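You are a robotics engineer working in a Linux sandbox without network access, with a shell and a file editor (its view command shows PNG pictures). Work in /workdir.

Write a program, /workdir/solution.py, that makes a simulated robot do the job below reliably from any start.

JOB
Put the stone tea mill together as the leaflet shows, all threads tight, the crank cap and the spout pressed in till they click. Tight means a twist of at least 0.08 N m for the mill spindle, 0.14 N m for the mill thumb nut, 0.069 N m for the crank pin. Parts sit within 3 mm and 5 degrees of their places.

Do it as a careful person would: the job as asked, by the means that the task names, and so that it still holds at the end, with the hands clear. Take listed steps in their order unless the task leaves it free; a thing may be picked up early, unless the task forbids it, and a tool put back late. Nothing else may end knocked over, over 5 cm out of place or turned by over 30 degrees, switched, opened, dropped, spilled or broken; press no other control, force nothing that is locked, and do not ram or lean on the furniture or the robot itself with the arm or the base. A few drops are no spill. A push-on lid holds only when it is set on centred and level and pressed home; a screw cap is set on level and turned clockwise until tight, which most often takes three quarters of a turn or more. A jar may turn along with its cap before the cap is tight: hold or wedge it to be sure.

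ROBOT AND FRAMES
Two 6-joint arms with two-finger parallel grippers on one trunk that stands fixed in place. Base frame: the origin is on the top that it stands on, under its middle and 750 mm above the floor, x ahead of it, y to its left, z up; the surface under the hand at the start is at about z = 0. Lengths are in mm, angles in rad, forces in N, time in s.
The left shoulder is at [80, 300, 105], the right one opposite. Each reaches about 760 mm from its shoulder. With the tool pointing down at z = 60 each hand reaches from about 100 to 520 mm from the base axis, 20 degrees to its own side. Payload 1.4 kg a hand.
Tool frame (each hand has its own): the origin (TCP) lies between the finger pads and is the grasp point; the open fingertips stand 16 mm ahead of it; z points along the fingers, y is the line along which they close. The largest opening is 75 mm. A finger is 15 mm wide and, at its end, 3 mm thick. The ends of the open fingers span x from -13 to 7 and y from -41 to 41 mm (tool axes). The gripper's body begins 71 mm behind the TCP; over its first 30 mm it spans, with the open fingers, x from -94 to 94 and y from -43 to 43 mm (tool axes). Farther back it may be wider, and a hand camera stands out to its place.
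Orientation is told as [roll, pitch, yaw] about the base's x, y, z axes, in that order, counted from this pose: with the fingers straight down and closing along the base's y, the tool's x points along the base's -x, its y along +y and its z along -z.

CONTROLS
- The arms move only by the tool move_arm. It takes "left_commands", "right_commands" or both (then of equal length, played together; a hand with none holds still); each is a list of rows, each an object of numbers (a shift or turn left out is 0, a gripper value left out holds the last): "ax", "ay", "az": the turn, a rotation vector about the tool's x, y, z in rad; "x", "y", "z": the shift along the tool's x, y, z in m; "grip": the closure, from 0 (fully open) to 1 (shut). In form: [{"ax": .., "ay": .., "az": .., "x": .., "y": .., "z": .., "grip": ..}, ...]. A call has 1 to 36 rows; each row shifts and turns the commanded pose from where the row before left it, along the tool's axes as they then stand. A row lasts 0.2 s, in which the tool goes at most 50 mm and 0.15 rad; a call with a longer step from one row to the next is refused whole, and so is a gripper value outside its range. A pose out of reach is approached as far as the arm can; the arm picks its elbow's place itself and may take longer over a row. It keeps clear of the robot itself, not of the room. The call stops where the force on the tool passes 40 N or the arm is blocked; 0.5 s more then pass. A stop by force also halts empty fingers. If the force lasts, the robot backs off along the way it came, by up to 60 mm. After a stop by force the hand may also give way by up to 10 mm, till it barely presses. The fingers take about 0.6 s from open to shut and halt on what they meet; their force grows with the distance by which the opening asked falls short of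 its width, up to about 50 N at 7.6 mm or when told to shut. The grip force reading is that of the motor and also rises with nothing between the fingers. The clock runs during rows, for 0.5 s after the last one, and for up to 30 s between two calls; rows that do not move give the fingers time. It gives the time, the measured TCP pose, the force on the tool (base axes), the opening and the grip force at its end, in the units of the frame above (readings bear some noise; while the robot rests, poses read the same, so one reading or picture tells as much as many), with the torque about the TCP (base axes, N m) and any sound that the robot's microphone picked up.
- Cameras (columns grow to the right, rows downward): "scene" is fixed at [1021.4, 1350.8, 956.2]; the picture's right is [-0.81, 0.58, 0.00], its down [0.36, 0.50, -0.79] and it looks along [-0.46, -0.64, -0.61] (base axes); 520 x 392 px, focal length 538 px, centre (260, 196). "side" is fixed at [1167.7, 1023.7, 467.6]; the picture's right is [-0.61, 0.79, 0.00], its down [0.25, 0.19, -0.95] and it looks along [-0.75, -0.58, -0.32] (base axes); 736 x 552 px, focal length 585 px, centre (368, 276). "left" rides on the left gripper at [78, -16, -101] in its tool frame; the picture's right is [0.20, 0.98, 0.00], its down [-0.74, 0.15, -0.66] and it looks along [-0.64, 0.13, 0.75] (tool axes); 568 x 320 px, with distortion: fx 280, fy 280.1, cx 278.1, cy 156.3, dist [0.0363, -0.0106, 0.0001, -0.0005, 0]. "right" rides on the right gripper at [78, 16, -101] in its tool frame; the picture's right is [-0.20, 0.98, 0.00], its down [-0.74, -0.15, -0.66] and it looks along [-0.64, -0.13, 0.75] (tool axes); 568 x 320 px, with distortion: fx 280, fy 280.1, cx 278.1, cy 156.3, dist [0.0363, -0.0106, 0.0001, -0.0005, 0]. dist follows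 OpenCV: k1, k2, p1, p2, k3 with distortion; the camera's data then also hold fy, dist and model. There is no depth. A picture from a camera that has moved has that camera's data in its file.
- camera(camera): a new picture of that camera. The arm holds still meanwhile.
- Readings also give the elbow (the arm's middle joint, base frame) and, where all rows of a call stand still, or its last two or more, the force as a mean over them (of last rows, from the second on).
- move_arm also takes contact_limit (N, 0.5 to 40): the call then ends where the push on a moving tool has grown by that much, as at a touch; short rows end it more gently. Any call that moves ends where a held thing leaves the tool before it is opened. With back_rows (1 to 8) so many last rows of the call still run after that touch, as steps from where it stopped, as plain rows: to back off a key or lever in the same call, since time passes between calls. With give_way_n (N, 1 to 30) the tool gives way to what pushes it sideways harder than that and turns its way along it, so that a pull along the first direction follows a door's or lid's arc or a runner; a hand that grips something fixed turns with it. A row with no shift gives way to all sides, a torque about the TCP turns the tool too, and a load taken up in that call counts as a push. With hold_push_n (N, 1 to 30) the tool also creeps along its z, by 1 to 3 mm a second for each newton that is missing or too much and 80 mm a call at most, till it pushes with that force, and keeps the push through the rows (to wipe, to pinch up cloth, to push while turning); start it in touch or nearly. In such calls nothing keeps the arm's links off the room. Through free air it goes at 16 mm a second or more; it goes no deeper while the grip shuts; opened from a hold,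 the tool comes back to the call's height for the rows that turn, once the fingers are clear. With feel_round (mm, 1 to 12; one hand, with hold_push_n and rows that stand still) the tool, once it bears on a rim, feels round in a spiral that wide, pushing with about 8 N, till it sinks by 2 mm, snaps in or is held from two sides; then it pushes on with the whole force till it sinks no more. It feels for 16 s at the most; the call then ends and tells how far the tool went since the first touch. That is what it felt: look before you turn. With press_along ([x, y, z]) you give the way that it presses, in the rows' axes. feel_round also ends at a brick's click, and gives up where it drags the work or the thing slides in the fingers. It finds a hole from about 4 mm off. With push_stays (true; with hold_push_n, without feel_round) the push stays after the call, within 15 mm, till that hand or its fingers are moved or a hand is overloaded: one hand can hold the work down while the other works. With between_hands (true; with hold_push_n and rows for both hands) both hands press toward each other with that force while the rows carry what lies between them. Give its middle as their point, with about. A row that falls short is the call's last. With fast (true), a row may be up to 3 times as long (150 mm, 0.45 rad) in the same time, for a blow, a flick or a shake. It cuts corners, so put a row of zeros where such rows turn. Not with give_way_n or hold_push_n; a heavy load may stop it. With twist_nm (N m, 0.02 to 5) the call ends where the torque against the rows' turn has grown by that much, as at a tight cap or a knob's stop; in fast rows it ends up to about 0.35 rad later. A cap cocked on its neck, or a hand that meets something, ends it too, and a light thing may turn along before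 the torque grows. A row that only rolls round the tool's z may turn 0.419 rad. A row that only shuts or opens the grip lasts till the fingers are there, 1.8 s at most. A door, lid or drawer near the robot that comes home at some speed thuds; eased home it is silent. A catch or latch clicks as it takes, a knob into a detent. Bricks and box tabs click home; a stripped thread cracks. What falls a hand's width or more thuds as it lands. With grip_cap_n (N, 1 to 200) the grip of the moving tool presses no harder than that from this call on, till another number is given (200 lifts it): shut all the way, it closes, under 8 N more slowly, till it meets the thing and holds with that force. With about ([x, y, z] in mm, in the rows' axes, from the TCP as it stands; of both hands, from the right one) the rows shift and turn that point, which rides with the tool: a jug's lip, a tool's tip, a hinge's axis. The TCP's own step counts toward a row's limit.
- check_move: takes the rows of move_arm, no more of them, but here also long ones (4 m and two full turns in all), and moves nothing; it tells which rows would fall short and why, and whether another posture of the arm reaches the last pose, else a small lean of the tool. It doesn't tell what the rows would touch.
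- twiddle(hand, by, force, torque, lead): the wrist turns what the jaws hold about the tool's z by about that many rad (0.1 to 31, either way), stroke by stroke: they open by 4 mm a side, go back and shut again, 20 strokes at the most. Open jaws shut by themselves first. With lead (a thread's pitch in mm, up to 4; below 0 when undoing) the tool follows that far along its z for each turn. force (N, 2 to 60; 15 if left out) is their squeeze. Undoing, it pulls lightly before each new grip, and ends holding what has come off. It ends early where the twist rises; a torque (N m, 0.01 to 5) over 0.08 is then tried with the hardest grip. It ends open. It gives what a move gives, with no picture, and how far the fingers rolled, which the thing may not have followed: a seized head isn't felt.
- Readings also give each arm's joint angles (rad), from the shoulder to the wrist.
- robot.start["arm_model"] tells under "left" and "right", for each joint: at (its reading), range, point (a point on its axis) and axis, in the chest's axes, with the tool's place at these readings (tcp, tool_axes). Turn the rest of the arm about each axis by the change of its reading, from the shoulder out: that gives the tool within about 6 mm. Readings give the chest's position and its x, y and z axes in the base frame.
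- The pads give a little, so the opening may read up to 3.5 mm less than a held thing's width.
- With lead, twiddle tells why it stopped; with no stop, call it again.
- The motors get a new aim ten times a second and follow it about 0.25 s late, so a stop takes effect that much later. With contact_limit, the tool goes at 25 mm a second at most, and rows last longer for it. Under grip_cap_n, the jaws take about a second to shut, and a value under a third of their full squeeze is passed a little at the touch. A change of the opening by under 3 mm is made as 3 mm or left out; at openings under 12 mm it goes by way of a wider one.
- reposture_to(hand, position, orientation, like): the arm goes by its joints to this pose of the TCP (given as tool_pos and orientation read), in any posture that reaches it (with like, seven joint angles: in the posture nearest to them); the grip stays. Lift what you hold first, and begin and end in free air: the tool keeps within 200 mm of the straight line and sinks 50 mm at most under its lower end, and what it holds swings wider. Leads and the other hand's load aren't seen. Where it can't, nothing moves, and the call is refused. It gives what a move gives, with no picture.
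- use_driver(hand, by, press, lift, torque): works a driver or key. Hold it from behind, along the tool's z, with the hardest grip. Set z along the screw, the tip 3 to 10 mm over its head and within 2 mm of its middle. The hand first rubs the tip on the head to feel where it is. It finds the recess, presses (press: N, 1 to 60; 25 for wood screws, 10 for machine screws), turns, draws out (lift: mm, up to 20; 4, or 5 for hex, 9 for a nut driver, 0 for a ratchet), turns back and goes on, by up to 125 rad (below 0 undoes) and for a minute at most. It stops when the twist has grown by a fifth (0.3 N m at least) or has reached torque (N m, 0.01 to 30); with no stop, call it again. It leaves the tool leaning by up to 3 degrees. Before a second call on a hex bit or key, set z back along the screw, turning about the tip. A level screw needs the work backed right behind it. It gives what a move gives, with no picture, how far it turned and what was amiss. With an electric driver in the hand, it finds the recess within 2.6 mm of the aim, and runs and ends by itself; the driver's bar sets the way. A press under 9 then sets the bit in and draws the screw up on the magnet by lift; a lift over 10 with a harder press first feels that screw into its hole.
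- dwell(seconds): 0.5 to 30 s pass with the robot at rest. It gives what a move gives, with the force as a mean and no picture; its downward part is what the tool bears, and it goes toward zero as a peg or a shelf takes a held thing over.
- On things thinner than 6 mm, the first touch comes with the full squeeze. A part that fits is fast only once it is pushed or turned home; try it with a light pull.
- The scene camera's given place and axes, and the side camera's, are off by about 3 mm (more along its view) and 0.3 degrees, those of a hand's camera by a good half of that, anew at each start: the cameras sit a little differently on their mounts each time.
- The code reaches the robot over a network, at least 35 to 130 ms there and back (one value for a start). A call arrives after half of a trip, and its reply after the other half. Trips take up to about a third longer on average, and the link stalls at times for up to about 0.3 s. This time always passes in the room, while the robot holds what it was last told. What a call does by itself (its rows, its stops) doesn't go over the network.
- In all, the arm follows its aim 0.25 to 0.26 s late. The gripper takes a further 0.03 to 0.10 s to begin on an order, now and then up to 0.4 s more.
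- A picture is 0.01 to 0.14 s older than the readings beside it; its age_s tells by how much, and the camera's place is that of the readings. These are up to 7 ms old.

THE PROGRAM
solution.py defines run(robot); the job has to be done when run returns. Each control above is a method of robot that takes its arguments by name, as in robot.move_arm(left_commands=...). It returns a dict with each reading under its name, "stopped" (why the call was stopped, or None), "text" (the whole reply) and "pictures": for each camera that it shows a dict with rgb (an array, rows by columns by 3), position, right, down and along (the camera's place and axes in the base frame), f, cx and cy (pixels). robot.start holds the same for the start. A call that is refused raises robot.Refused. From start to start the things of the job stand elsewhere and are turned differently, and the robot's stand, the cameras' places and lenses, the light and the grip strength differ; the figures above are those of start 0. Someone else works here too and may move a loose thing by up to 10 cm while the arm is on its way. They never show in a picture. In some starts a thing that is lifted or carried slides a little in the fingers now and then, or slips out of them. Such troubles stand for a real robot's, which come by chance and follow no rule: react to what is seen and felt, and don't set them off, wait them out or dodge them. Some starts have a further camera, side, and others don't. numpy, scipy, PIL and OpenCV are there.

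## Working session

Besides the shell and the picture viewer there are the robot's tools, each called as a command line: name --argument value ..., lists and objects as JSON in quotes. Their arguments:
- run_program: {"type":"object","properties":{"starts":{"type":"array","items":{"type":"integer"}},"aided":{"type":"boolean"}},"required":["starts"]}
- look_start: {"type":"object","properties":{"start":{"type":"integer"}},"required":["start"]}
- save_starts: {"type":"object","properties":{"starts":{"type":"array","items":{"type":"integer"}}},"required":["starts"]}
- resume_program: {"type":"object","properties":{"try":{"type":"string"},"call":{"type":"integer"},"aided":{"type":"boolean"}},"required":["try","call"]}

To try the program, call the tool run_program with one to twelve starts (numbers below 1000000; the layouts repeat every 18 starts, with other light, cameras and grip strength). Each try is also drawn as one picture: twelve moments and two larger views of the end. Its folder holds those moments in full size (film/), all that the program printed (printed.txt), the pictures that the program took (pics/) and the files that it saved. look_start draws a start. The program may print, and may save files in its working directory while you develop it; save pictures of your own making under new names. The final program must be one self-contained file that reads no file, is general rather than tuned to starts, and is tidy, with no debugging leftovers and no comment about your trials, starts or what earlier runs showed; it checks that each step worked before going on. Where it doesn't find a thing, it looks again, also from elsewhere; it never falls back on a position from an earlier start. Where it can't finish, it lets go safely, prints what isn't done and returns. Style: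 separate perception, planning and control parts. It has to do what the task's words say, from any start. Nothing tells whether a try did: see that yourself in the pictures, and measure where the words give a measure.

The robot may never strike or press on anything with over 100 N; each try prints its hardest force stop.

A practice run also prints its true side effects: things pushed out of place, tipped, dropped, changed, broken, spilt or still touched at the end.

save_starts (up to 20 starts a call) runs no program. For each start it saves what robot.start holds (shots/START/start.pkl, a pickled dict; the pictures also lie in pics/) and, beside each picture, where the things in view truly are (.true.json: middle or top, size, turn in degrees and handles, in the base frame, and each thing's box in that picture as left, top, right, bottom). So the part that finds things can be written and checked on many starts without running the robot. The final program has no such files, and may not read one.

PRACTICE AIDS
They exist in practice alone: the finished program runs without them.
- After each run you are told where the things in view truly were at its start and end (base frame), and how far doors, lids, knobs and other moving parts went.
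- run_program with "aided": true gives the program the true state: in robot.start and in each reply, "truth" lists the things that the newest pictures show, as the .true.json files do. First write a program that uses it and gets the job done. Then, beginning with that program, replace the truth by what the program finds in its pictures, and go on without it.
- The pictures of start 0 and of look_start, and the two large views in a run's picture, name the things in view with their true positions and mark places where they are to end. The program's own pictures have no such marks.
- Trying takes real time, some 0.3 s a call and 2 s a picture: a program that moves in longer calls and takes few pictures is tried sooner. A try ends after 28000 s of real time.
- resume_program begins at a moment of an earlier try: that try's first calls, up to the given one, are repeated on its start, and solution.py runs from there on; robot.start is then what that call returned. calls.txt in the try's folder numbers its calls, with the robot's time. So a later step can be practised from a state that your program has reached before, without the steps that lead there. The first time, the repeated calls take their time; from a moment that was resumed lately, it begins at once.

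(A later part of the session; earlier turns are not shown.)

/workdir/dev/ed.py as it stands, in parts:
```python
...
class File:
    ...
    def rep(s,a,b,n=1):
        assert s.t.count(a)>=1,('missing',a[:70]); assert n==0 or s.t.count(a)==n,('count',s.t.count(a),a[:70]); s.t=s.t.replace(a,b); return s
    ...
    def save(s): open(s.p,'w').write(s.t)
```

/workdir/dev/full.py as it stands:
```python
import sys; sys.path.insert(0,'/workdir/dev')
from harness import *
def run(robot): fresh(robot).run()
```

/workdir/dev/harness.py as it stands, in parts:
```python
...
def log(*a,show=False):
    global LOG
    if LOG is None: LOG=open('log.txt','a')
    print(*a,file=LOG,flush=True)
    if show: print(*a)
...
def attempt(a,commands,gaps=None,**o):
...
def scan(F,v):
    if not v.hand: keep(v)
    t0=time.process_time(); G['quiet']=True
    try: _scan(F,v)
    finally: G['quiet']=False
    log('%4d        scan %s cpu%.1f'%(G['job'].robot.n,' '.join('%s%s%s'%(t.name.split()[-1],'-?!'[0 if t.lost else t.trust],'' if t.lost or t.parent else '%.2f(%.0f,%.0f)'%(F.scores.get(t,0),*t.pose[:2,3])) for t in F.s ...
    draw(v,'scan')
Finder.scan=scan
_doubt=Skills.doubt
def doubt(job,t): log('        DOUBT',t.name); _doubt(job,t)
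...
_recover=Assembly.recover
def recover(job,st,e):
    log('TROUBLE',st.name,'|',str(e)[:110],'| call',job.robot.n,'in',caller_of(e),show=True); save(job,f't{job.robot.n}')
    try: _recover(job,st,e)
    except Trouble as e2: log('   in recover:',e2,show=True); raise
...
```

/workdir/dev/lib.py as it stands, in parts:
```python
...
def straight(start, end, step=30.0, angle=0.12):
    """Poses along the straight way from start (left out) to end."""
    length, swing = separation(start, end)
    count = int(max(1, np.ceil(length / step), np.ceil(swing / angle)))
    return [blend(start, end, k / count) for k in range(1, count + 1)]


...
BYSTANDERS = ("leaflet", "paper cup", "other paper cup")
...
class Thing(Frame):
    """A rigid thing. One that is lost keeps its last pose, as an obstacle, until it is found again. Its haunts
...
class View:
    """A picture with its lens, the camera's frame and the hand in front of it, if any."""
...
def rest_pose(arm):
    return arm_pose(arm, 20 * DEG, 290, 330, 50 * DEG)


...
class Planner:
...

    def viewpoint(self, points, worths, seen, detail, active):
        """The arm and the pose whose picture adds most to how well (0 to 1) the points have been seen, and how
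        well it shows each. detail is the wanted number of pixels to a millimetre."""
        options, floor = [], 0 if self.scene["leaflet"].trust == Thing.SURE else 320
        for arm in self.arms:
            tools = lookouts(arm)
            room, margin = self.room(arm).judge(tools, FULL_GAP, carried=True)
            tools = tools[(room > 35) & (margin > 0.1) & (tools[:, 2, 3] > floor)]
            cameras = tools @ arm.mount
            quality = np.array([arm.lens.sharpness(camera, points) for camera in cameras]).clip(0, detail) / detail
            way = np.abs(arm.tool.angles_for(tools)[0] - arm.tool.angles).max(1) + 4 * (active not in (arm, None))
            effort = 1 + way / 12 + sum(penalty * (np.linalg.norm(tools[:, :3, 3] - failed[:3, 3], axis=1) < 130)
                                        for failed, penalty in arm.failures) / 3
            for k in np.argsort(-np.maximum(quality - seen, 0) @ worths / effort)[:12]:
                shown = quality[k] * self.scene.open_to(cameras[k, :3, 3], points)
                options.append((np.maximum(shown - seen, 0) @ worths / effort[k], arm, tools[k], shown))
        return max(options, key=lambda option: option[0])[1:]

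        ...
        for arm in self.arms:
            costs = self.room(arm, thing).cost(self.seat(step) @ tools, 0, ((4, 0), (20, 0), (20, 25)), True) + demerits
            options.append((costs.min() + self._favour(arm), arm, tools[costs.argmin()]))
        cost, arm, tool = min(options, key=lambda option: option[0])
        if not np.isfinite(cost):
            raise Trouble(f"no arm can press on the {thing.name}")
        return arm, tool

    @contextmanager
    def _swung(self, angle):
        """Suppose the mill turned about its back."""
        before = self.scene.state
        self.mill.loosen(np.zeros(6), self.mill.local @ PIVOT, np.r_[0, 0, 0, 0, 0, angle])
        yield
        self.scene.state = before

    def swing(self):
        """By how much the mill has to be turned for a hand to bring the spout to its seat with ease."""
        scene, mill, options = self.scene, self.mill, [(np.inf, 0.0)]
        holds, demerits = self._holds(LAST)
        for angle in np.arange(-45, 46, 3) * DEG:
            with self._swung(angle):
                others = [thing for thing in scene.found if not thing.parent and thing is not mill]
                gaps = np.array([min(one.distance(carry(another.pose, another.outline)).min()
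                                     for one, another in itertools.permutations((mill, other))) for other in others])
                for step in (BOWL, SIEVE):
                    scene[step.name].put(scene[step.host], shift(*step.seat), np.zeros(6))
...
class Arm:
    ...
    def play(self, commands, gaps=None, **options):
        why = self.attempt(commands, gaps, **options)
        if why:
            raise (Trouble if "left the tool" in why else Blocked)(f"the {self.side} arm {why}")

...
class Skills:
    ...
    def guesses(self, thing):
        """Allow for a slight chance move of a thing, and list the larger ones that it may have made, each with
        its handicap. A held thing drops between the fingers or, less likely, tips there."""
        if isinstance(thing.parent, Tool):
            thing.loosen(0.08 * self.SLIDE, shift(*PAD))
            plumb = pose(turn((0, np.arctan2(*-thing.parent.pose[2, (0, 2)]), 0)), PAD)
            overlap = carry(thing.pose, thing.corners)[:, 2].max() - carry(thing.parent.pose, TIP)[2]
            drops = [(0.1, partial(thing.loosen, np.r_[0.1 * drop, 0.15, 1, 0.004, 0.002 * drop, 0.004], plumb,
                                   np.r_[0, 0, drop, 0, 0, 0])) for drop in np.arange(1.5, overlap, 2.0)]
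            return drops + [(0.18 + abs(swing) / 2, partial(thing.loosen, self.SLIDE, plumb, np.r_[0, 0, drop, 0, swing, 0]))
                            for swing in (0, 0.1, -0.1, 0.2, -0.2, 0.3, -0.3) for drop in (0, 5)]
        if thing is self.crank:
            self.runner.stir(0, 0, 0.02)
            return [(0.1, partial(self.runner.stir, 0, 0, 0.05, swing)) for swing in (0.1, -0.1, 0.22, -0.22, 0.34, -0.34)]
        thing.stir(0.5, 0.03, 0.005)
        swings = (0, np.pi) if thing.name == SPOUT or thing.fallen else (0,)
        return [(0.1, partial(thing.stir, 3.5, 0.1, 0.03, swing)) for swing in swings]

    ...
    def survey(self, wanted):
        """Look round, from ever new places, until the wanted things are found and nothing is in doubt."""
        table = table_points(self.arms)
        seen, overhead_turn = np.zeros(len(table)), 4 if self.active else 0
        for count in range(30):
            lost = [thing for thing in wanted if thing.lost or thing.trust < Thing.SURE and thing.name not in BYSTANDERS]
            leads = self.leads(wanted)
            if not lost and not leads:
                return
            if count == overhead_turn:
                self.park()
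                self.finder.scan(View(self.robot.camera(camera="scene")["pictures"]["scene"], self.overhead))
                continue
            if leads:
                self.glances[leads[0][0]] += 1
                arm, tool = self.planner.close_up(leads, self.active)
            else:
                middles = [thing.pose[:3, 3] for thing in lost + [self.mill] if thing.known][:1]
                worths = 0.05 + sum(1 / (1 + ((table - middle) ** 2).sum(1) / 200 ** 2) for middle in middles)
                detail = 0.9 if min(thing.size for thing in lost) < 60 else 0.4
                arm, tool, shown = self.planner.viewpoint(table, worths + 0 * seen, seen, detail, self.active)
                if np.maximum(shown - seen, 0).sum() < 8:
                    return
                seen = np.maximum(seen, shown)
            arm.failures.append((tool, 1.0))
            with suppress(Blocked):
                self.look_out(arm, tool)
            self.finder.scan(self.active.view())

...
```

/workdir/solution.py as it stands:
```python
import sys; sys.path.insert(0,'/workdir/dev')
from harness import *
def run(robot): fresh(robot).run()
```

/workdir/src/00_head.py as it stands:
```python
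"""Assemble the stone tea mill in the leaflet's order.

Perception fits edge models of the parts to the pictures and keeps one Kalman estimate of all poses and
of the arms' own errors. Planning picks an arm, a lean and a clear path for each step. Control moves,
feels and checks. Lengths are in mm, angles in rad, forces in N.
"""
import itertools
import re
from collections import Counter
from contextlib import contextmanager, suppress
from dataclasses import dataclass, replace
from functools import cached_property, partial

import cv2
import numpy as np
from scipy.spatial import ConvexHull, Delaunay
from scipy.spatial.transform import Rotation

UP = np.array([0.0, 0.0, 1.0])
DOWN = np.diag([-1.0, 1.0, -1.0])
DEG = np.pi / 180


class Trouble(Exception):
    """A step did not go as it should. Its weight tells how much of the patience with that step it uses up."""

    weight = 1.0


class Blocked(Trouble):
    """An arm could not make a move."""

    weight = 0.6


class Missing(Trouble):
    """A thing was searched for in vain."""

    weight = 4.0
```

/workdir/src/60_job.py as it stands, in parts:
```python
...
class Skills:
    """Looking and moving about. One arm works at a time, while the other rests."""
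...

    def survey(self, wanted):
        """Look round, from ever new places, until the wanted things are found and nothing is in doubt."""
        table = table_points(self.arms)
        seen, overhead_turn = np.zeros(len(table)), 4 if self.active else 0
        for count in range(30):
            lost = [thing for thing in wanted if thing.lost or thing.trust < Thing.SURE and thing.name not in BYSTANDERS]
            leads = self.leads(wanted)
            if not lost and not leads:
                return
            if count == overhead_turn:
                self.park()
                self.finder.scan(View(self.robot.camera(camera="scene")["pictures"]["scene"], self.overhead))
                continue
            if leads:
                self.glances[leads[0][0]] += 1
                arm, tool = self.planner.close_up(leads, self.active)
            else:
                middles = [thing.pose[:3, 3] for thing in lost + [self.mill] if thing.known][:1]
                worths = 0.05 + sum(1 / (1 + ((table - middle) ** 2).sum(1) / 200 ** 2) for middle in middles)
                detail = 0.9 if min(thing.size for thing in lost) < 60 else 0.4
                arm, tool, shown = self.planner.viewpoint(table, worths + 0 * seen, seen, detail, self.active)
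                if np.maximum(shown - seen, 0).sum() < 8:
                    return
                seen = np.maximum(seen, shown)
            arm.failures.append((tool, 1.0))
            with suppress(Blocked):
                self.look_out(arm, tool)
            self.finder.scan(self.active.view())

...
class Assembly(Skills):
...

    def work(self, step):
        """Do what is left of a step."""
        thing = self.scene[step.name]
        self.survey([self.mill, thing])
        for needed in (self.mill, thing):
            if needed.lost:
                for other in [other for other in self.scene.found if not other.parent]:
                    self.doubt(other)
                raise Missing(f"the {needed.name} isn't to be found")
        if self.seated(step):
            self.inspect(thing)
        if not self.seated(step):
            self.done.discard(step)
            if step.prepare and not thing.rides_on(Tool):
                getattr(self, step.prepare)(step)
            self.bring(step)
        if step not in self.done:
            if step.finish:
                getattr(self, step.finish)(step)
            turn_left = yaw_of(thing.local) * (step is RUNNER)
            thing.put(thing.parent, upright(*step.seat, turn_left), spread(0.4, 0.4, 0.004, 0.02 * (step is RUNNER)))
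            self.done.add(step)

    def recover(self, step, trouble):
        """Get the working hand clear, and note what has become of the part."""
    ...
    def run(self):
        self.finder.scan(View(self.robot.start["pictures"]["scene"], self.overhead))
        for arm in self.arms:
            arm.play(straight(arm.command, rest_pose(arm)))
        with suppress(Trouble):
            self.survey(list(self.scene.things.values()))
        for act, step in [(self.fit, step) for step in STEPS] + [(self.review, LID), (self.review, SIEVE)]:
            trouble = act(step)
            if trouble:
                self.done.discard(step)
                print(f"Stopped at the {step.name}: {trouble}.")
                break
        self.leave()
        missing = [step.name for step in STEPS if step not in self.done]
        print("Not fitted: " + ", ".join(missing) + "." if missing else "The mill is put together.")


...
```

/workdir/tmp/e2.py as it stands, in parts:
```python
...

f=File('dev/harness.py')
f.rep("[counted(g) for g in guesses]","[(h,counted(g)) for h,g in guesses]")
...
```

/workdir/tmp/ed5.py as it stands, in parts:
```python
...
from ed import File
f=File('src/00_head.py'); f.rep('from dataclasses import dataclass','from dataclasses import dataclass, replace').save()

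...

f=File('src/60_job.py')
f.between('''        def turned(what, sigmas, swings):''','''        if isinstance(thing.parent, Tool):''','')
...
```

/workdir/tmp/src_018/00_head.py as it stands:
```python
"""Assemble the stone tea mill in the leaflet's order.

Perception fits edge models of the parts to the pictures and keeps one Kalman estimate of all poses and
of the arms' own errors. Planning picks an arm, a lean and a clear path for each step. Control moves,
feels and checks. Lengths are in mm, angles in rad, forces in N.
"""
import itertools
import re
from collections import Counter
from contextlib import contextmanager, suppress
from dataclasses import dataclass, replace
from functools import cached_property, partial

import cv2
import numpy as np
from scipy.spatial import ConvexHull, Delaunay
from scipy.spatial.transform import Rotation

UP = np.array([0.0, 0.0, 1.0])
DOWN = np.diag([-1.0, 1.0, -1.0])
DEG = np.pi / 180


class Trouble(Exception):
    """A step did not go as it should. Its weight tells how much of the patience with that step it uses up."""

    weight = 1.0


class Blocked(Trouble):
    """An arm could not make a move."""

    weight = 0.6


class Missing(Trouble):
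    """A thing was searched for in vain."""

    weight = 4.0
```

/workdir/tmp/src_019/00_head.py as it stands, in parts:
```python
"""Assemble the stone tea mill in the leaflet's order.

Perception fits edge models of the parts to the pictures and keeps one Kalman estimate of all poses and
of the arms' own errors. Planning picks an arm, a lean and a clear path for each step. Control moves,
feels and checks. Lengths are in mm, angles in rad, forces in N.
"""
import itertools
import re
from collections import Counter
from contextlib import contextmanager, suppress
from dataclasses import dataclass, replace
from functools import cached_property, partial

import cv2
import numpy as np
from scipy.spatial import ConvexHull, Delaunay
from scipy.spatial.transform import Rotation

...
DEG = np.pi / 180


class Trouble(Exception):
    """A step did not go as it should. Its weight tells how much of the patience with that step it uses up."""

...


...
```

```bash
cd /workdir && python3 - <<'P'
import sys; sys.path.insert(0,'dev')
from ed import File
f=File('src/60_job.py')
f.rep('''            return drops + [(0.18 + abs(swing) / 2, partial(thing.loosen, self.SLIDE, plumb, np.r_[0, 0, drop, 0, swing, 0]))
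                            for swing in (0, 0.1, -0.1, 0.2, -0.2, 0.3, -0.3) for drop in (0, 5)]
''','''            tips = [(0.18 + abs(swing) / 2, partial(thing.loosen, self.SLIDE, plumb, np.r_[0, 0, drop, 0, swing, 0]))
                    for swing in (0, 0.1, -0.1, 0.2, -0.2, 0.3, -0.3) for drop in (0, 5)]
            return drops + tips
''')
f.rep('''            return [(0.1, partial(self.runner.stir, 0, 0, 0.05, swing)) for swing in (0.1, -0.1, 0.22, -0.22, 0.34, -0.34)]
''','''            swings = (0.1, -0.1, 0.22, -0.22, 0.34, -0.34)
            return [(0.1, partial(self.runner.stir, 0, 0, 0.05, swing)) for swing in swings]
''')
f.rep('''            lost = [thing for thing in wanted if thing.lost or thing.trust < Thing.SURE and thing.name not in BYSTANDERS]
''','''            lost = [thing for thing in wanted
                    if thing.lost or thing.trust < Thing.SURE and thing.name not in BYSTANDERS]
''')
f.rep('worths + 0 * seen, seen','worths + np.zeros(len(table)), seen')
f.save()
P
awk 'length>120{print FILENAME": "FNR": "length}' src/*.py; ./build.sh; cat src/10_geometry.py src/25_kinematics.py; sed -n '1,18p;95,135p' src/20_models.py; python3 -m pyflakes dev/lib.py 2>&1 | head
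```

```text
src/60_job.py: 129: 122
# ======================================================================================================
# Geometry
# ======================================================================================================

def turn(vector):
    return Rotation.from_rotvec(np.asarray(vector, float)).as_matrix()


def turn_vector(matrix):
    return Rotation.from_matrix(matrix).as_rotvec()


def pose(axes=None, place=(0, 0, 0)):
    result = np.eye(4)
    result[:3, 3] = place
    if axes is not None:
        result[:3, :3] = axes
    return result


def shift(x=0.0, y=0.0, z=0.0):
    return pose(None, (x, y, z))


def upright(x=0.0, y=0.0, z=0.0, yaw=0.0):
    return pose(turn(UP * yaw), (x, y, z))


def nudge(twist):
    return pose(turn(twist[3:]), twist[:3])


def rigid(frame):
    """The pose cleared of the rounding errors that pile up in products."""
    return pose(turn(turn_vector(frame[:3, :3])), frame[:3, 3])


def inverse(frame):
    return pose(frame[:3, :3].T, -frame[:3, :3].T @ frame[:3, 3])


def carry(frame, points):
    return np.asarray(points, float) @ frame[:3, :3].T + frame[:3, 3]


def adjoint(frame):
    """The matrix that takes a twist (shift, turn) in this frame to one about the base's origin."""
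    axes = frame[:3, :3]
    return np.block([[axes, np.cross(frame[:3, 3], axes.T).T], [np.zeros((3, 3)), axes]])


def blend(start, end, share):
    axes = turn(share * turn_vector(end[:3, :3] @ start[:3, :3].T)) @ start[:3, :3]
    return pose(axes, start[:3, 3] + share * (end[:3, 3] - start[:3, 3]))


def separation(start, end):
    """The distance and the angle between two poses."""
    return (np.linalg.norm(end[:3, 3] - start[:3, 3]),
            np.linalg.norm(turn_vector(start[:3, :3].T @ end[:3, :3])))


def straight(start, end, step=30.0, angle=0.12):
    """Poses along the straight way from start (left out) to end."""
    length, swing = separation(start, end)
    count = int(max(1, np.ceil(length / step), np.ceil(swing / angle)))
    return [blend(start, end, k / count) for k in range(1, count + 1)]


def yaw_of(frame):
    return np.arctan2(frame[1, 0] - frame[0, 1], frame[0, 0] + frame[1, 1])


def tilt_of(frame):
    return np.arccos(np.clip(frame[2, 2], -1, 1))


def wrap(angle):
    return (angle + np.pi) % (2 * np.pi) - np.pi


def unit(vectors):
    return vectors / (np.linalg.norm(vectors, axis=-1, keepdims=True) + 1e-12)


def line_points(start, end, step):
    """Points spread along a line, with its direction at each."""
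    count = max(1, int(np.linalg.norm(end - start) / step + 0.37))
    shares = (np.arange(count) + 0.5) / count
    return start + shares[:, None] * (end - start), np.tile(unit(end - start), (count, 1))


def ball_round(points):
    """The middle and the radius of a ball that holds the points."""
    middle = (points.min(0) + points.max(0)) / 2
    return middle, np.linalg.norm(points - middle, axis=1).max()


def laid(points, tip):
    """The pose in which a body, tipped by a rotation vector, lies on the origin."""
    tipped = points @ turn(tip).T
    return pose(turn(tip), np.r_[-ball_round(tipped)[0][:2], -tipped[:, 2].min()])


class Lathe:
    """A turned solid, given by its (radius, height) profile from the foot up the outside.

    rings and sides pick the profile's corners and stretches that show as edges, tints overrides the colour
    of single stretches, and gap leaves out the rings' sector around +x.
    """

    def __init__(self, colour, profile, rings=None, sides=None, at=(0, 0), gap=0.0, tints=None, shiny=False):
        self.profile = np.array(profile, float)
        self.at = np.array([*at, 0.0])
        self.gap, self.shiny = gap, shiny
        steps = np.diff(self.profile, axis=0)
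        self.rising = np.flatnonzero(steps[:, 1] > 0)
        self.rings = np.flatnonzero(self.profile[:, 0] > 0) if rings is None else rings
        self.sides = self.rising if sides is None else sides
        shade = np.where(steps[:, 1] < 0, 0.3, 0.55)
        light = shade + (1 - shade) * np.maximum(-unit(steps)[:, 0], 0)
        self.colours = light[:, None] * np.array(colour, float)
        for index, tint in (tints or {}).items():
            self.colours[index] = tint
        angles = np.arange(8) * np.pi / 4
        self.corners = np.vstack([np.c_[r * np.cos(angles), r * np.sin(angles), np.full(8, z)]
                                  for r, z in self.profile if r > 0]) + self.at
        self.middle, self.size = ball_round(self.corners)

    def curves(self, eye, step):
        """The edges as seen from eye, each as points and tangents."""
        for radius, height in self.profile[self.rings]:
            count = max(12, int(2 * np.pi * radius / step))
            angles = (np.arange(count) + 0.5) * 2 * np.pi / count - np.pi
            angles = angles[np.abs(angles) >= self.gap]
            cos, sin = np.cos(angles), np.sin(angles)
            yield np.c_[radius * cos, radius * sin, height + 0 * cos] + self.at, np.c_[-sin, cos, 0 * cos]
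        x, y, z = eye - self.at
        for index in self.sides:
            (r0, z0), (r1, z1) = self.profile[index:index + 2]
            cosine = (r0 - (r1 - r0) / (z1 - z0) * (z0 - z)) / max(np.hypot(x, y), 1e-6)
            if abs(cosine) < 0.98:
                for angle in np.arctan2(y, x) + np.arccos(cosine) * np.array([1, -1]):
                    out = np.array([np.cos(angle), np.sin(angle), 0])
                    yield line_points(self.at + r0 * out + z0 * UP, self.at + r1 * out + z1 * UP, step)

    def hit(self, eye, rays):
        """How far along each ray the surface is met, and its colour there."""
        x, y, z = eye - self.at
        rise = np.where(np.abs(rays[:, 2]) < 1e-9, 1e-9, rays[:, 2])
        flat, mixed, square = rays[:, 0] ** 2 + rays[:, 1] ** 2, x * rays[:, 0] + y * rays[:, 1], x * x + y * y
        reach = np.full((len(self.profile) - 1, len(rays)), np.inf)
        for index, ((r0, z0), (r1, z1)) in enumerate(zip(self.profile, self.profile[1:])):
            if z0 == z1:
                t = (z0 - z) / rise
                r2 = square + t * (2 * mixed + t * flat)
                reach[index] = np.where((t > 0) & ((r2 - r0 * r0) * (r2 - r1 * r1) <= 0), t, np.inf)
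                continue
            slope = (r1 - r0) / (z1 - z0)
            radius = r0 + slope * (z - z0)
            a, b = flat - (slope * rise) ** 2, mixed - radius * slope * rise
            a = np.where(np.abs(a) < 1e-9, 1e-9, a)
            disc = b * b - a * (square - radius ** 2)
            root = np.sqrt(np.maximum(disc, 0))
            for t in ((-b - root) / a, (-b + root) / a):
                height = z + t * rise
                met = (disc > 0) & (t > 0) & ((height - z0) * (height - z1) <= 0)
                reach[index] = np.where(met, np.minimum(reach[index], t), reach[index])
        return reach.min(0), self.colours[reach.argmin(0)]

    def distance(self, points):
        """How far each point lies outside the solid's envelope."""
        radial = np.hypot(points[..., 0] - self.at[0], points[..., 1] - self.at[1])
        result = np.full(radial.shape, np.inf)
        for index in self.rising:
            (r0, z0), (r1, z1) = self.profile[index:index + 2]
            out, over = radial - max(r0, r1), np.maximum(z0 - points[..., 2], points[..., 2] - z1)
            result = np.minimum(result, np.where((out > 0) & (over > 0), np.hypot(out, over),
                                                 np.maximum(out, over)))
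        return result


class Hull:
    """A convex solid, given by its corners; lines picks the pairs of them that show as edges."""

    shiny = False

    def __init__(self, colour, corners, lines=()):
        self.corners, self.lines = np.array(corners, float), lines
        self.middle, self.size = ball_round(self.corners)
        self.planes = np.unique(np.round(ConvexHull(self.corners).equations, 6), axis=0)
        self.colours = (0.55 + 0.45 * np.maximum(self.planes[:, 2], 0))[:, None] * np.array(colour, float)

    def curves(self, eye, step):
        return (line_points(self.corners[a], self.corners[b], step) for a, b in self.lines)

    def hit(self, eye, rays):
        facing = rays @ self.planes[:, :3].T
        facing = np.where(np.abs(facing) < 1e-9, 1e-9, facing)
        t = -(self.planes[:, :3] @ eye + self.planes[:, 3]) / facing
        entries = np.where(facing < 0, t, -np.inf)
        entry, leave = entries.max(1), np.where(facing > 0, t, np.inf).min(1)
        return np.where((entry < leave) & (entry > 0), entry, np.inf), self.colours[entries.argmax(1)]

    def distance(self, points):
        return (points @ self.planes[:, :3].T + self.planes[:, 3]).max(-1)


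TOP_LINES = ((4, 5), (5, 6), (6, 7), (7, 4))


def box(colour, xs, ys, zs, lines=TOP_LINES):
    outline = ((xs[0], ys[0]), (xs[1], ys[0]), (xs[1], ys[1]), (xs[0], ys[1]))
    return Hull(colour, [(x, y, z) for z in zs for x, y in outline], lines)
class Kinematics:
    """One arm's joints: a turn about the vertical, three pitch joints, the wrist's yaw and the roll."""

    def __init__(self, start, side):
        model = start["arm_model"][side]
        used = [i for i, axis in enumerate(model["axis"]) if np.linalg.norm(axis) > 0.5]
        chest = np.array(start["chest position"], float)
        self.rest = np.array(model["at"], float)[used]
        self.low, self.high = np.array(model["range"], float)[used].T
        self.points = np.array(model["point"], float)[used] + chest
        self.axes = unit(np.array(model["axis"], float)[used])
        self.tool = pose(Rotation.from_matrix(np.array(model["tool_axes"]).T).as_matrix(), model["tcp"] + chest)
        self.base = self.points[0, :2]
        self.level = np.r_[0, self.rest[1:4], np.pi / 2, 0]
        self.level[3] -= turn_vector(self.forward(self.level)[0][:3, :3] @ DOWN)[1]
        tool, points, axes = self.forward(self.level)
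        self.signs = np.sign(axes[range(6), (2, 1, 1, 1, 0, 2)])
        wrist = np.array([points[5, 0], points[5, 1], points[4, 2]])
        self.wrist = carry(inverse(tool), wrist)
        plane = [complex(p[0] - self.base[0], p[2]) for p in (*points[1:4], wrist)]
        self.shoulder, self.links = plane[0], np.diff(plane)

    def forward(self, angles):
        """The tool's pose, and a point on each joint's axis with its direction."""
        frame, points, axes = np.eye(4), [], []
        for point, axis, swing in zip(self.points, self.axes, turn(self.axes * (angles - self.rest)[:, None])):
            points.append(carry(frame, point))
            axes.append(frame[:3, :3] @ axis)
            frame = frame @ pose(swing, point - swing @ point)
        return frame @ self.tool, np.array(points), np.array(axes)

    def solve(self, tools):
        """The joint angles for one pose or many, and how far the elbow is from its limits (below 0: beyond)."""
        x, y, z = np.moveaxis(tools[..., :3, :3] @ self.wrist + tools[..., :3, 3] - (*self.base, 0), -1, 0)
        heading = np.arctan2(y, x)
        m, cos, sin = tools[..., :3, :3] @ DOWN, np.cos(heading)[..., None], np.sin(heading)[..., None]
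        ahead, aside = cos * m[..., 0, :] + sin * m[..., 1, :], cos * m[..., 1, :] - sin * m[..., 0, :]
        pitch, yaw = np.arctan2(ahead[..., 2], m[..., 2, 2]), -np.arcsin(np.clip(aside[..., 2], -1, 1))
        roll = np.arctan2(aside[..., 0], aside[..., 1])
        upper, fore, neck = self.links
        span = np.hypot(x, y) + 1j * z - neck * np.exp(-1j * pitch) - self.shoulder
        cosine = (abs(span) ** 2 - abs(upper) ** 2 - abs(fore) ** 2) / (2 * abs(upper) * abs(fore))
        elbow = np.angle(fore / upper) + np.arccos(np.clip(cosine, -1, 1))
        shoulder = -np.angle(span / (upper + fore * np.exp(-1j * elbow)))
        swings = np.stack([heading, shoulder, elbow, pitch - shoulder - elbow, yaw, roll], -1)
        return self.level + self.signs * swings, 3 * (1 - abs(cosine))

    def margin(self, angles):
        return np.minimum(angles - self.low, self.high - angles).min(-1)

    def spheres(self, angles):
        """The room that the links take up at each row of angles, as x, y, z and radius."""
        swings = (angles - self.level) * self.signs
        bends = np.exp(-1j * np.cumsum(swings[:, 1:4], axis=1))
        joints = self.shoulder + np.c_[np.zeros(len(angles)), np.cumsum(self.links * bends, axis=1)]
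        shares = np.linspace(0.25, 1, 4)
        plane = np.hstack([joints[:, [k]] + shares * (joints[:, [k + 1]] - joints[:, [k]]) for k in range(3)])
        return np.stack([self.base[0] + plane.real * np.cos(swings[:, :1]),
                         self.base[1] + plane.real * np.sin(swings[:, :1]), plane.imag, 0 * plane.imag + 50], -1)
# ======================================================================================================
# What the things look like. Each stands on its origin; the mill's origin is under its axis, +x to the bowl.
# ======================================================================================================

STONE, WOOD, BRASS, STEEL = (165, 172, 178), (225, 180, 120), (215, 170, 55), (200, 203, 210)
COPPER, CLAY, ROSEWOOD, CHINA = (205, 105, 50), (175, 105, 90), (150, 80, 70), (205, 208, 200)
BAMBOO, BLACK, PAPER, TABLE = (200, 185, 105), (30, 30, 33), (225, 225, 220), (75, 68, 58)
GLINT = (235, 238, 242)
SPOUT = "bamboo spout"


def spout_wall(side):
    outline = ((-32.5, 0), (32.5, 0), (32.5, 4), (13.7, 18), (-32.5, 18))
    return Hull(BAMBOO, [(x, side * y, z) for y in (8, 11) for x, z in outline],
                ((2, 3), (3, 4), (4, 0), (5, 6), (6, 7), (7, 8), (8, 9), (9, 5), (4, 9)))


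SHAPES = {
         "copper hopper": ((210, 145, 92), (0, 82, 0)), SPOUT: ((154, 136, 84), (90, 0, 0), (-90, 0, 0))}
# Lying steel mirrors the table on its flanks and shows only as a bright band; rosewood stands out only by its hue.
LYING_LOOKS = {
    "mill spindle": [Lathe(STEEL, [(4, 0), (4, 45), (2.2, 45), (2.2, 59.3), (0, 59.3)], rings=[0, 1, 3],
                           tints=dict(enumerate([GLINT] + [(125, 128, 135)] * 3)))],
    "crank pin": [Lathe(STEEL, [(5.3, 0), (5.3, 12), (3.5, 12), (3.5, 56), (2.1, 56), (2.1, 65), (0, 65)],
                        rings=[0, 5], tints=dict.fromkeys(range(6), GLINT))],
    "crank grip": [Lathe(ROSEWOOD, [(11.8, 0), (11.8, 44), (0, 44)], tints=dict.fromkeys(range(2), (92, 50, 64)))]}
PEGS = {"brass sleeve": (34, 68, 10), "crank grip": (34, 0, 10), "crank cap": (34, -68, 10),
        "mill spindle": (-34, 68, 10), "crank pin": (-34, 0, 10), "mill thumb nut": (-34, -68, 10)}

# A finger's sections from the tip back, in the tool's frame: z, the span in x, the thickness.
FINGER = np.array([(15.2, -4.3, 6.3, 2.4), (12, -7.7, 7.2, 2.6), (-2, -19.4, 7.1, 5.2), (-12, -26.1, 7.1, 6.9),
                   (-30, -38.7, 7.7, 13.8), (-52, -88, 7.2, 23.5), (-62, -88, 7.2, 23.5)])
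FULL_GAP = 75.0


def finger_shape(gap):
    """The open fingers as their own camera sees them."""
    def section(side, z, back, front, thickness):
        return [(x, side * (gap / 2 + y), z) for x, y in ((back, 0), (front, 0), (front, thickness), (back, 1))]

    return [Hull(BLACK, section(side, *FINGER[k]) + section(side, *FINGER[k + 1]),
                 [(2, 6)] + [(0, 4)] * (k < 4) + [(0, 1), (1, 2)] * (k == 0))
            for side in (1, -1) for k in range(5)]


def hand_shape(gap, margin=1.5):
    """What the hand hides from its own camera."""
    def section(side, z, back, front, thickness):
        return [(x, side * (gap / 2 + y), z + margin) for x in (back - margin, front + margin)
                for y in (-margin, thickness + margin)]

    return [box(BLACK, (-90, 22), (-70, 70), (-90, -61), ())] + [
        Hull(BLACK, section(side, *near) + section(side, *far))
        for side in (1, -1) for near, far in zip(FINGER[[0, 1, 3, 4, 5]], FINGER[[1, 3, 4, 5, 6]])]


def hand_spheres(gap, mount):
    """The room that a hand takes up, as rows of x, y, z and radius in the tool's frame."""
    camera = mount @ shift(z=-13)
python3.13: No module named pyflakes
```

```bash
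cd /workdir && python3 - <<'P'
import sys; sys.path.insert(0,'dev')
from ed import File
f=File('src/60_job.py')
f.rep('''                worths = 0.05 + sum(1 / (1 + ((table - middle) ** 2).sum(1) / 200 ** 2) for middle in middles)
''','''                worths = sum((1 / (1 + ((table - middle) ** 2).sum(1) / 200 ** 2) for middle in middles),
                             np.full(len(table), 0.05))
''').rep('worths + np.zeros(len(table)), seen','worths, seen')
f.rep('''    def survey(self, wanted):''','''    @reckoning()
    def survey(self, wanted):''')
f.rep('''    def work(self, step):''','''    @reckoning()
    def work(self, step):''')
f.rep('''        self.finder.scan(View(self.robot.start["pictures"]["scene"], self.overhead))
        for arm in self.arms:
            arm.play(straight(arm.command, rest_pose(arm)))
        with suppress(Trouble):
''','''        with suppress(Trouble), reckoning():
            self.finder.scan(View(self.robot.start["pictures"]["scene"], self.overhead))
        for arm in self.arms:
            arm.attempt(straight(arm.command, rest_pose(arm)))
        with suppress(Trouble):
''')
f.save()
f=File('src/00_head.py')
f.t=f.t.rstrip('\n')+'''


@contextmanager
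def reckoning():
    """A computation that breaks down on odd data is a trouble like any other."""
    try:
        yield
    except (ArithmeticError, LookupError, ValueError, cv2.error) as error:
        raise Trouble(f"a computation failed: {error!r}") from error
'''
f.save()
f=File('dev/harness.py')
f.rep('''def recover(job,st,e):
''','''def recover(job,st,e):
    if e.__cause__: log(''.join(traceback.format_exception(e.__cause__)))
''')
f.rep('''_doubt=Skills.doubt''','''_survey=Skills.survey
def survey(job,wanted):
    try: return _survey(job,wanted)
    except Trouble as e:
        if e.__cause__: log('SURVEY BROKE',''.join(traceback.format_exception(e.__cause__))[-900:],show=True)
        raise
Skills.survey=survey
_doubt=Skills.doubt''')
f.save()
P
./build.sh; awk 'length>120{print FILENAME": "FNR": "length}' src/*.py; cat dev/mock.py; (OMP_NUM_THREADS=1 timeout 560 python3 tmp/m1.py 9 > tmp/m1_1.txt 2>&1 &  OMP_NUM_THREADS=1 timeout 560 python3 tmp/m1.py 7 > tmp/m1_4.txt 2>&1; wait); tail -n 20 tmp/m1_1.txt tmp/m1_4.txt
```

```text
"""crude offline stand-in for the robot: perfect following, rendered models, rule-based contacts"""
from dv import *
BY={s.name:s for s in STEPS}
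object.__setattr__(BY['runner stone'],'weight',0.)
class Mock:
    class Refused(Exception): pass
    def __init__(s,k,seed_=0,events=None):
        s.rng=np.random.default_rng(seed_); s.st=pickle.load(open(f'/workdir/shots/{k}/start.pkl','rb')); s.t=0.; s.n=0; s.events=events or (lambda m:None)
        s.sc=Scene(); TR=shot_truth(k); TR.setdefault('other paper cup',dict(name='paper cup',centre=[210,690,73],yaw=0)); seed(s.sc,TR); s.P={t.name:t.pose for t in s.sc.known if t.name!='crank'}
        s.on={n:'peg board' for n in PEGS}; s.left={}; s.done=set(); s.heard=''
        s.start=s.st; s.A={d:Arm(s,d,s.sc) for d in('left','right')}; s.rays={}
        for a in s.A.values():
            e=s.sc.estimate; e.mean[a.tool.joints]=s.rng.normal(0,1,12)*np.r_[[.02]*6,[.01]*3,0,0,0]; e.mean[a.tool.stand]=s.rng.normal(0,1,6)*spread(3,3,.004,.004)
            a.g=75.; a.held=None; a.tz=0; a.cmd=a.command; a.mnt=a.mount@nudge(s.rng.normal(0,1,6)*spread(1,1,.003,.003))
        s.start=dict(s.st); s.start['pictures']={n:s.picture(n) for n in s.st['pictures']}
    def bodies(s): return [(SHAPES[n],P) for n,P in s.P.items()]+[(SHAPES['crank'],s.P['runner stone'])]
    def pose(s,n): return s.P['runner stone' if n=='crank' else n]
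    def picture(s,name):
        p=dict(s.st['pictures'][name]); B=s.bodies()
        if name not in s.rays:
            v=View(p,None); s.rays[name]=v.rays(np.mgrid[:v.size[1],:v.size[0]][::-1].reshape(2,-1).T)
        if name in s.A:
            a=s.A[name]; C=a.pose@a.mnt; R=a.tool.reading@a.mount; B=B+[(finger_shape(a.g),a.pose)]
            p.update(position=R[:3,3],right=R[:3,0],down=R[:3,1],along=R[:3,2])
        else: C=picture_pose(p)
        col=cast(B,C[:3,3],s.rays[name]@C[:3,:3].T)[1].reshape(p['rgb'].shape)
        p['rgb']=(cv2.GaussianBlur(col,(0,0),.6)+s.rng.normal(0,2,col.shape)).clip(0,255).astype(np.uint8); return p
    def reply(s,stopped=None,**k):
        r=dict(t=s.t,stopped=stopped,text=s.heard,**k); s.heard=''
        for d,a in s.A.items():
            T=a.tool.reading
            r.update({f'{d}_tool_pos':T[:3,3].copy(),f'{d}_orientation':Rotation.from_matrix(T[:3,:3]@DOWN).as_euler('xyz'),f'{d}_finger_gap':a.g,f'{d}_ft_torque':[0,0,a.tz],f'{d}_ft_force':[0,0,0],f'{d}_gripper_force':0})
        return r
    def camera(s,camera): s.n+=1; s.t+=.1; return s.reply(pictures={camera:s.picture(camera)})
    def check_move(s,**k): s.n+=1; return s.reply()
    def move(s,n,T):
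        D=T@inverse(s.P[n]); s.P[n]=T
        for m,h in s.on.items():
            if h==n or h=='crank' and n=='runner stone': s.move(m,D@s.P[m])
    def seat(s,n): st=BY[n]; return s.pose(st.host)@shift(*st.seat)
    def floor(s,n,T):
        """height at which part n stops at this place, and its support"""
        if n in BY:
            st=BY[n]; S=s.seat(n); d=np.linalg.norm((T-S)[:2,3]); was=s.P[n][2,3]-S[2,3]
            if d<2.0+2*(n==SPOUT) or d<8 and 0<=was+1<st.mouth: return S[2,3]+(s.left.get(n,st.rest)),st.host
            if d<st.width/2+3 and was>0: return S[2,3]+st.mouth,None
        if n in PEGS and np.linalg.norm((T-s.P['peg board']@shift(*PEGS[n]))[:2,3])<4: return 10,'peg board'
        return 0,None
    def drop(s,a):
        n,a.held=a.held,None; z,h=s.floor(n,s.P[n]); xy=s.P[n][:2,3]; yaw=yaw_of(s.P[n])
        if h and h!='peg board':
            xy=s.seat(n)[:2,3]
            if n==SPOUT: yaw=yaw_of(s.seat(n))
        if h: s.on[n]=h
        elif z>0: xy=xy+s.rng.normal(0,1,2)*30+(150,0); z=0
        s.move(n,upright(*xy,z,yaw))
    def move_arm(s,**k):
        s.n+=1; d='left' if 'left_commands' in k else 'right'; a=s.A[d]; rows=k[d+'_commands']; s.t+=.6; s.events(s)
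        assert 1<=len(rows)<=36
        for r in rows:
            v=np.array([r.get(c,0) for c in('x','y','z','ax','ay','az')])*np.r_[[1000]*3,1,1,1]; f=3 if k.get('fast') else 1
            assert np.linalg.norm(v[:3])<=50*f and np.linalg.norm(v[3:])<=.15*f,('step too long',v)
            a.cmd=a.cmd@nudge(v); s.t+=.2; q,m=a.kinematics.solve(a.cmd)
            if min(m,a.kinematics.margin(q))<-.3: s.heard='out of reach'; a.cmd=a.tool.reading; return s.reply()
            a.tool.read(a.cmd); T=a.pose; a.tz=.04
            if a.held:
                n=a.held; N=T@a.rel; st=BY.get(n); z,h=s.floor(n,N)
                if st and st.finish=='screw' and h==st.host and N[2,3]<z+3 and a.seated:
                    s.left[n]=s.left.get(n,st.rest)+wrap(yaw_of(N)-yaw_of(s.P[n]))/2/np.pi*3; N=upright(*s.seat(n)[:2,3],s.seat(n)[2,3]+max(s.left[n],0),yaw_of(N)); s.move(n,N); a.rel=inverse(T)@N
                    if s.left[n]<=0:
                        s.left[n]=0; a.tz=.25; s.done.add(n)
                        if 'twist_nm' in k: a.cmd=a.tool.reading; return s.reply('the torque grew')
                elif st and st.snug and (getattr(a,'jam',None) is not None and N[2,3]<a.jamz or h==st.host and N[2,3]<z):
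                    if getattr(a,'jam',None) is None: a.jam=shift(z=z-N[2,3])@a.cmd; a.jamz=z
                    a.tool.read(a.jam); s.move(n,a.pose@a.rel)
                    if a.jamz-N[2,3]>25 and n not in s.done: s.done.add(n); s.left[n]=0; s.heard='heard: snap'
                else:
                    a.jam=None
                    if N[2,3]<z: up=shift(z=z-N[2,3]); a.tool.read(up@a.cmd); N=up@N
                    s.move(n,N)
            elif a.g<5:
                tip=carry(T,TIP); l=carry(inverse(s.P['mill base']),tip)
                if l[2]<17 and 100<l[0]<165 and 60<abs(l[1])<86: s.move('mill base',s.P['mill base']@shift(-60)@upright(yaw=-np.sign(l[1])*(86-abs(l[1]))/210)@shift(60))
                for n,top,r_ in(('crank cap',16,10),(SPOUT,12,40)):
                    P=s.P[n]; near=np.linalg.norm((P[:3,3]-tip)[:2])<r_ or getattr(a,'poking',None)==n
                    if near and tip[2]<P[2,3]+top:
                        if getattr(a,'poking',None)!=n: a.poking=n; a.poke=a.cmd
                        a.tool.read(a.poke)
                        if P[2,3]+top-tip[2]>20 and n not in s.done and s.on.get(n)==BY[n].host: s.done.add(n); s.left[n]=0; s.move(n,shift(z=-2)@P); s.heard='heard: click'
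                    elif getattr(a,'poking',None)==n: a.poking=None
            if 'grip' in r:
                g=75*(1-r['grip'])
                if a.held and g>a.g: s.drop(a)
                if not a.held:
                    a.g,g0=g,a.g
                    for n,P in s.P.items():
                        if n in BY and g<BY[n].width<g0+2:
                            l=carry(inverse(P),carry(T,PAD)); st=BY[n]
                            if (abs(l[1])<8 and abs(l[0])<(33 if n==SPOUT else 8)) and abs(l[2]-st.tip-11)<10:
                                a.held=n; a.g=st.width-1; a.seated=s.on.pop(n,None)==st.host
                                y=T[:3,1]; a.rel=inverse(T)@shift(*(y*((carry(T,PAD)-P[:3,3])@y)*(1,1,0)*(not a.seated)))@P
        return s.reply()
    def verdict(s):
        out=[]
        for st in STEPS:
            D=inverse(s.seat(st.name))@s.P[st.name]
            if np.linalg.norm(D[:3,3])>3 or st.finish in('screw','press') and st.name not in s.done: out.append(st.name)
        return out,round(wrap(yaw_of(s.P['runner stone'])-yaw_of(s.P['mill base']))/DEG,1),round(s.t)
==> tmp/m1_1.txt <==
The mill is put together.
([], np.float64(0.1), 913) 409.47900795936584

==> tmp/m1_4.txt <==
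The mill is put together.
([], np.float64(-0.1), 645) 182.29229831695557
```

```bash
cd /workdir && cp -r src tmp/src_020 && cp dev/full.py solution.py
```

```text
(no output)
```

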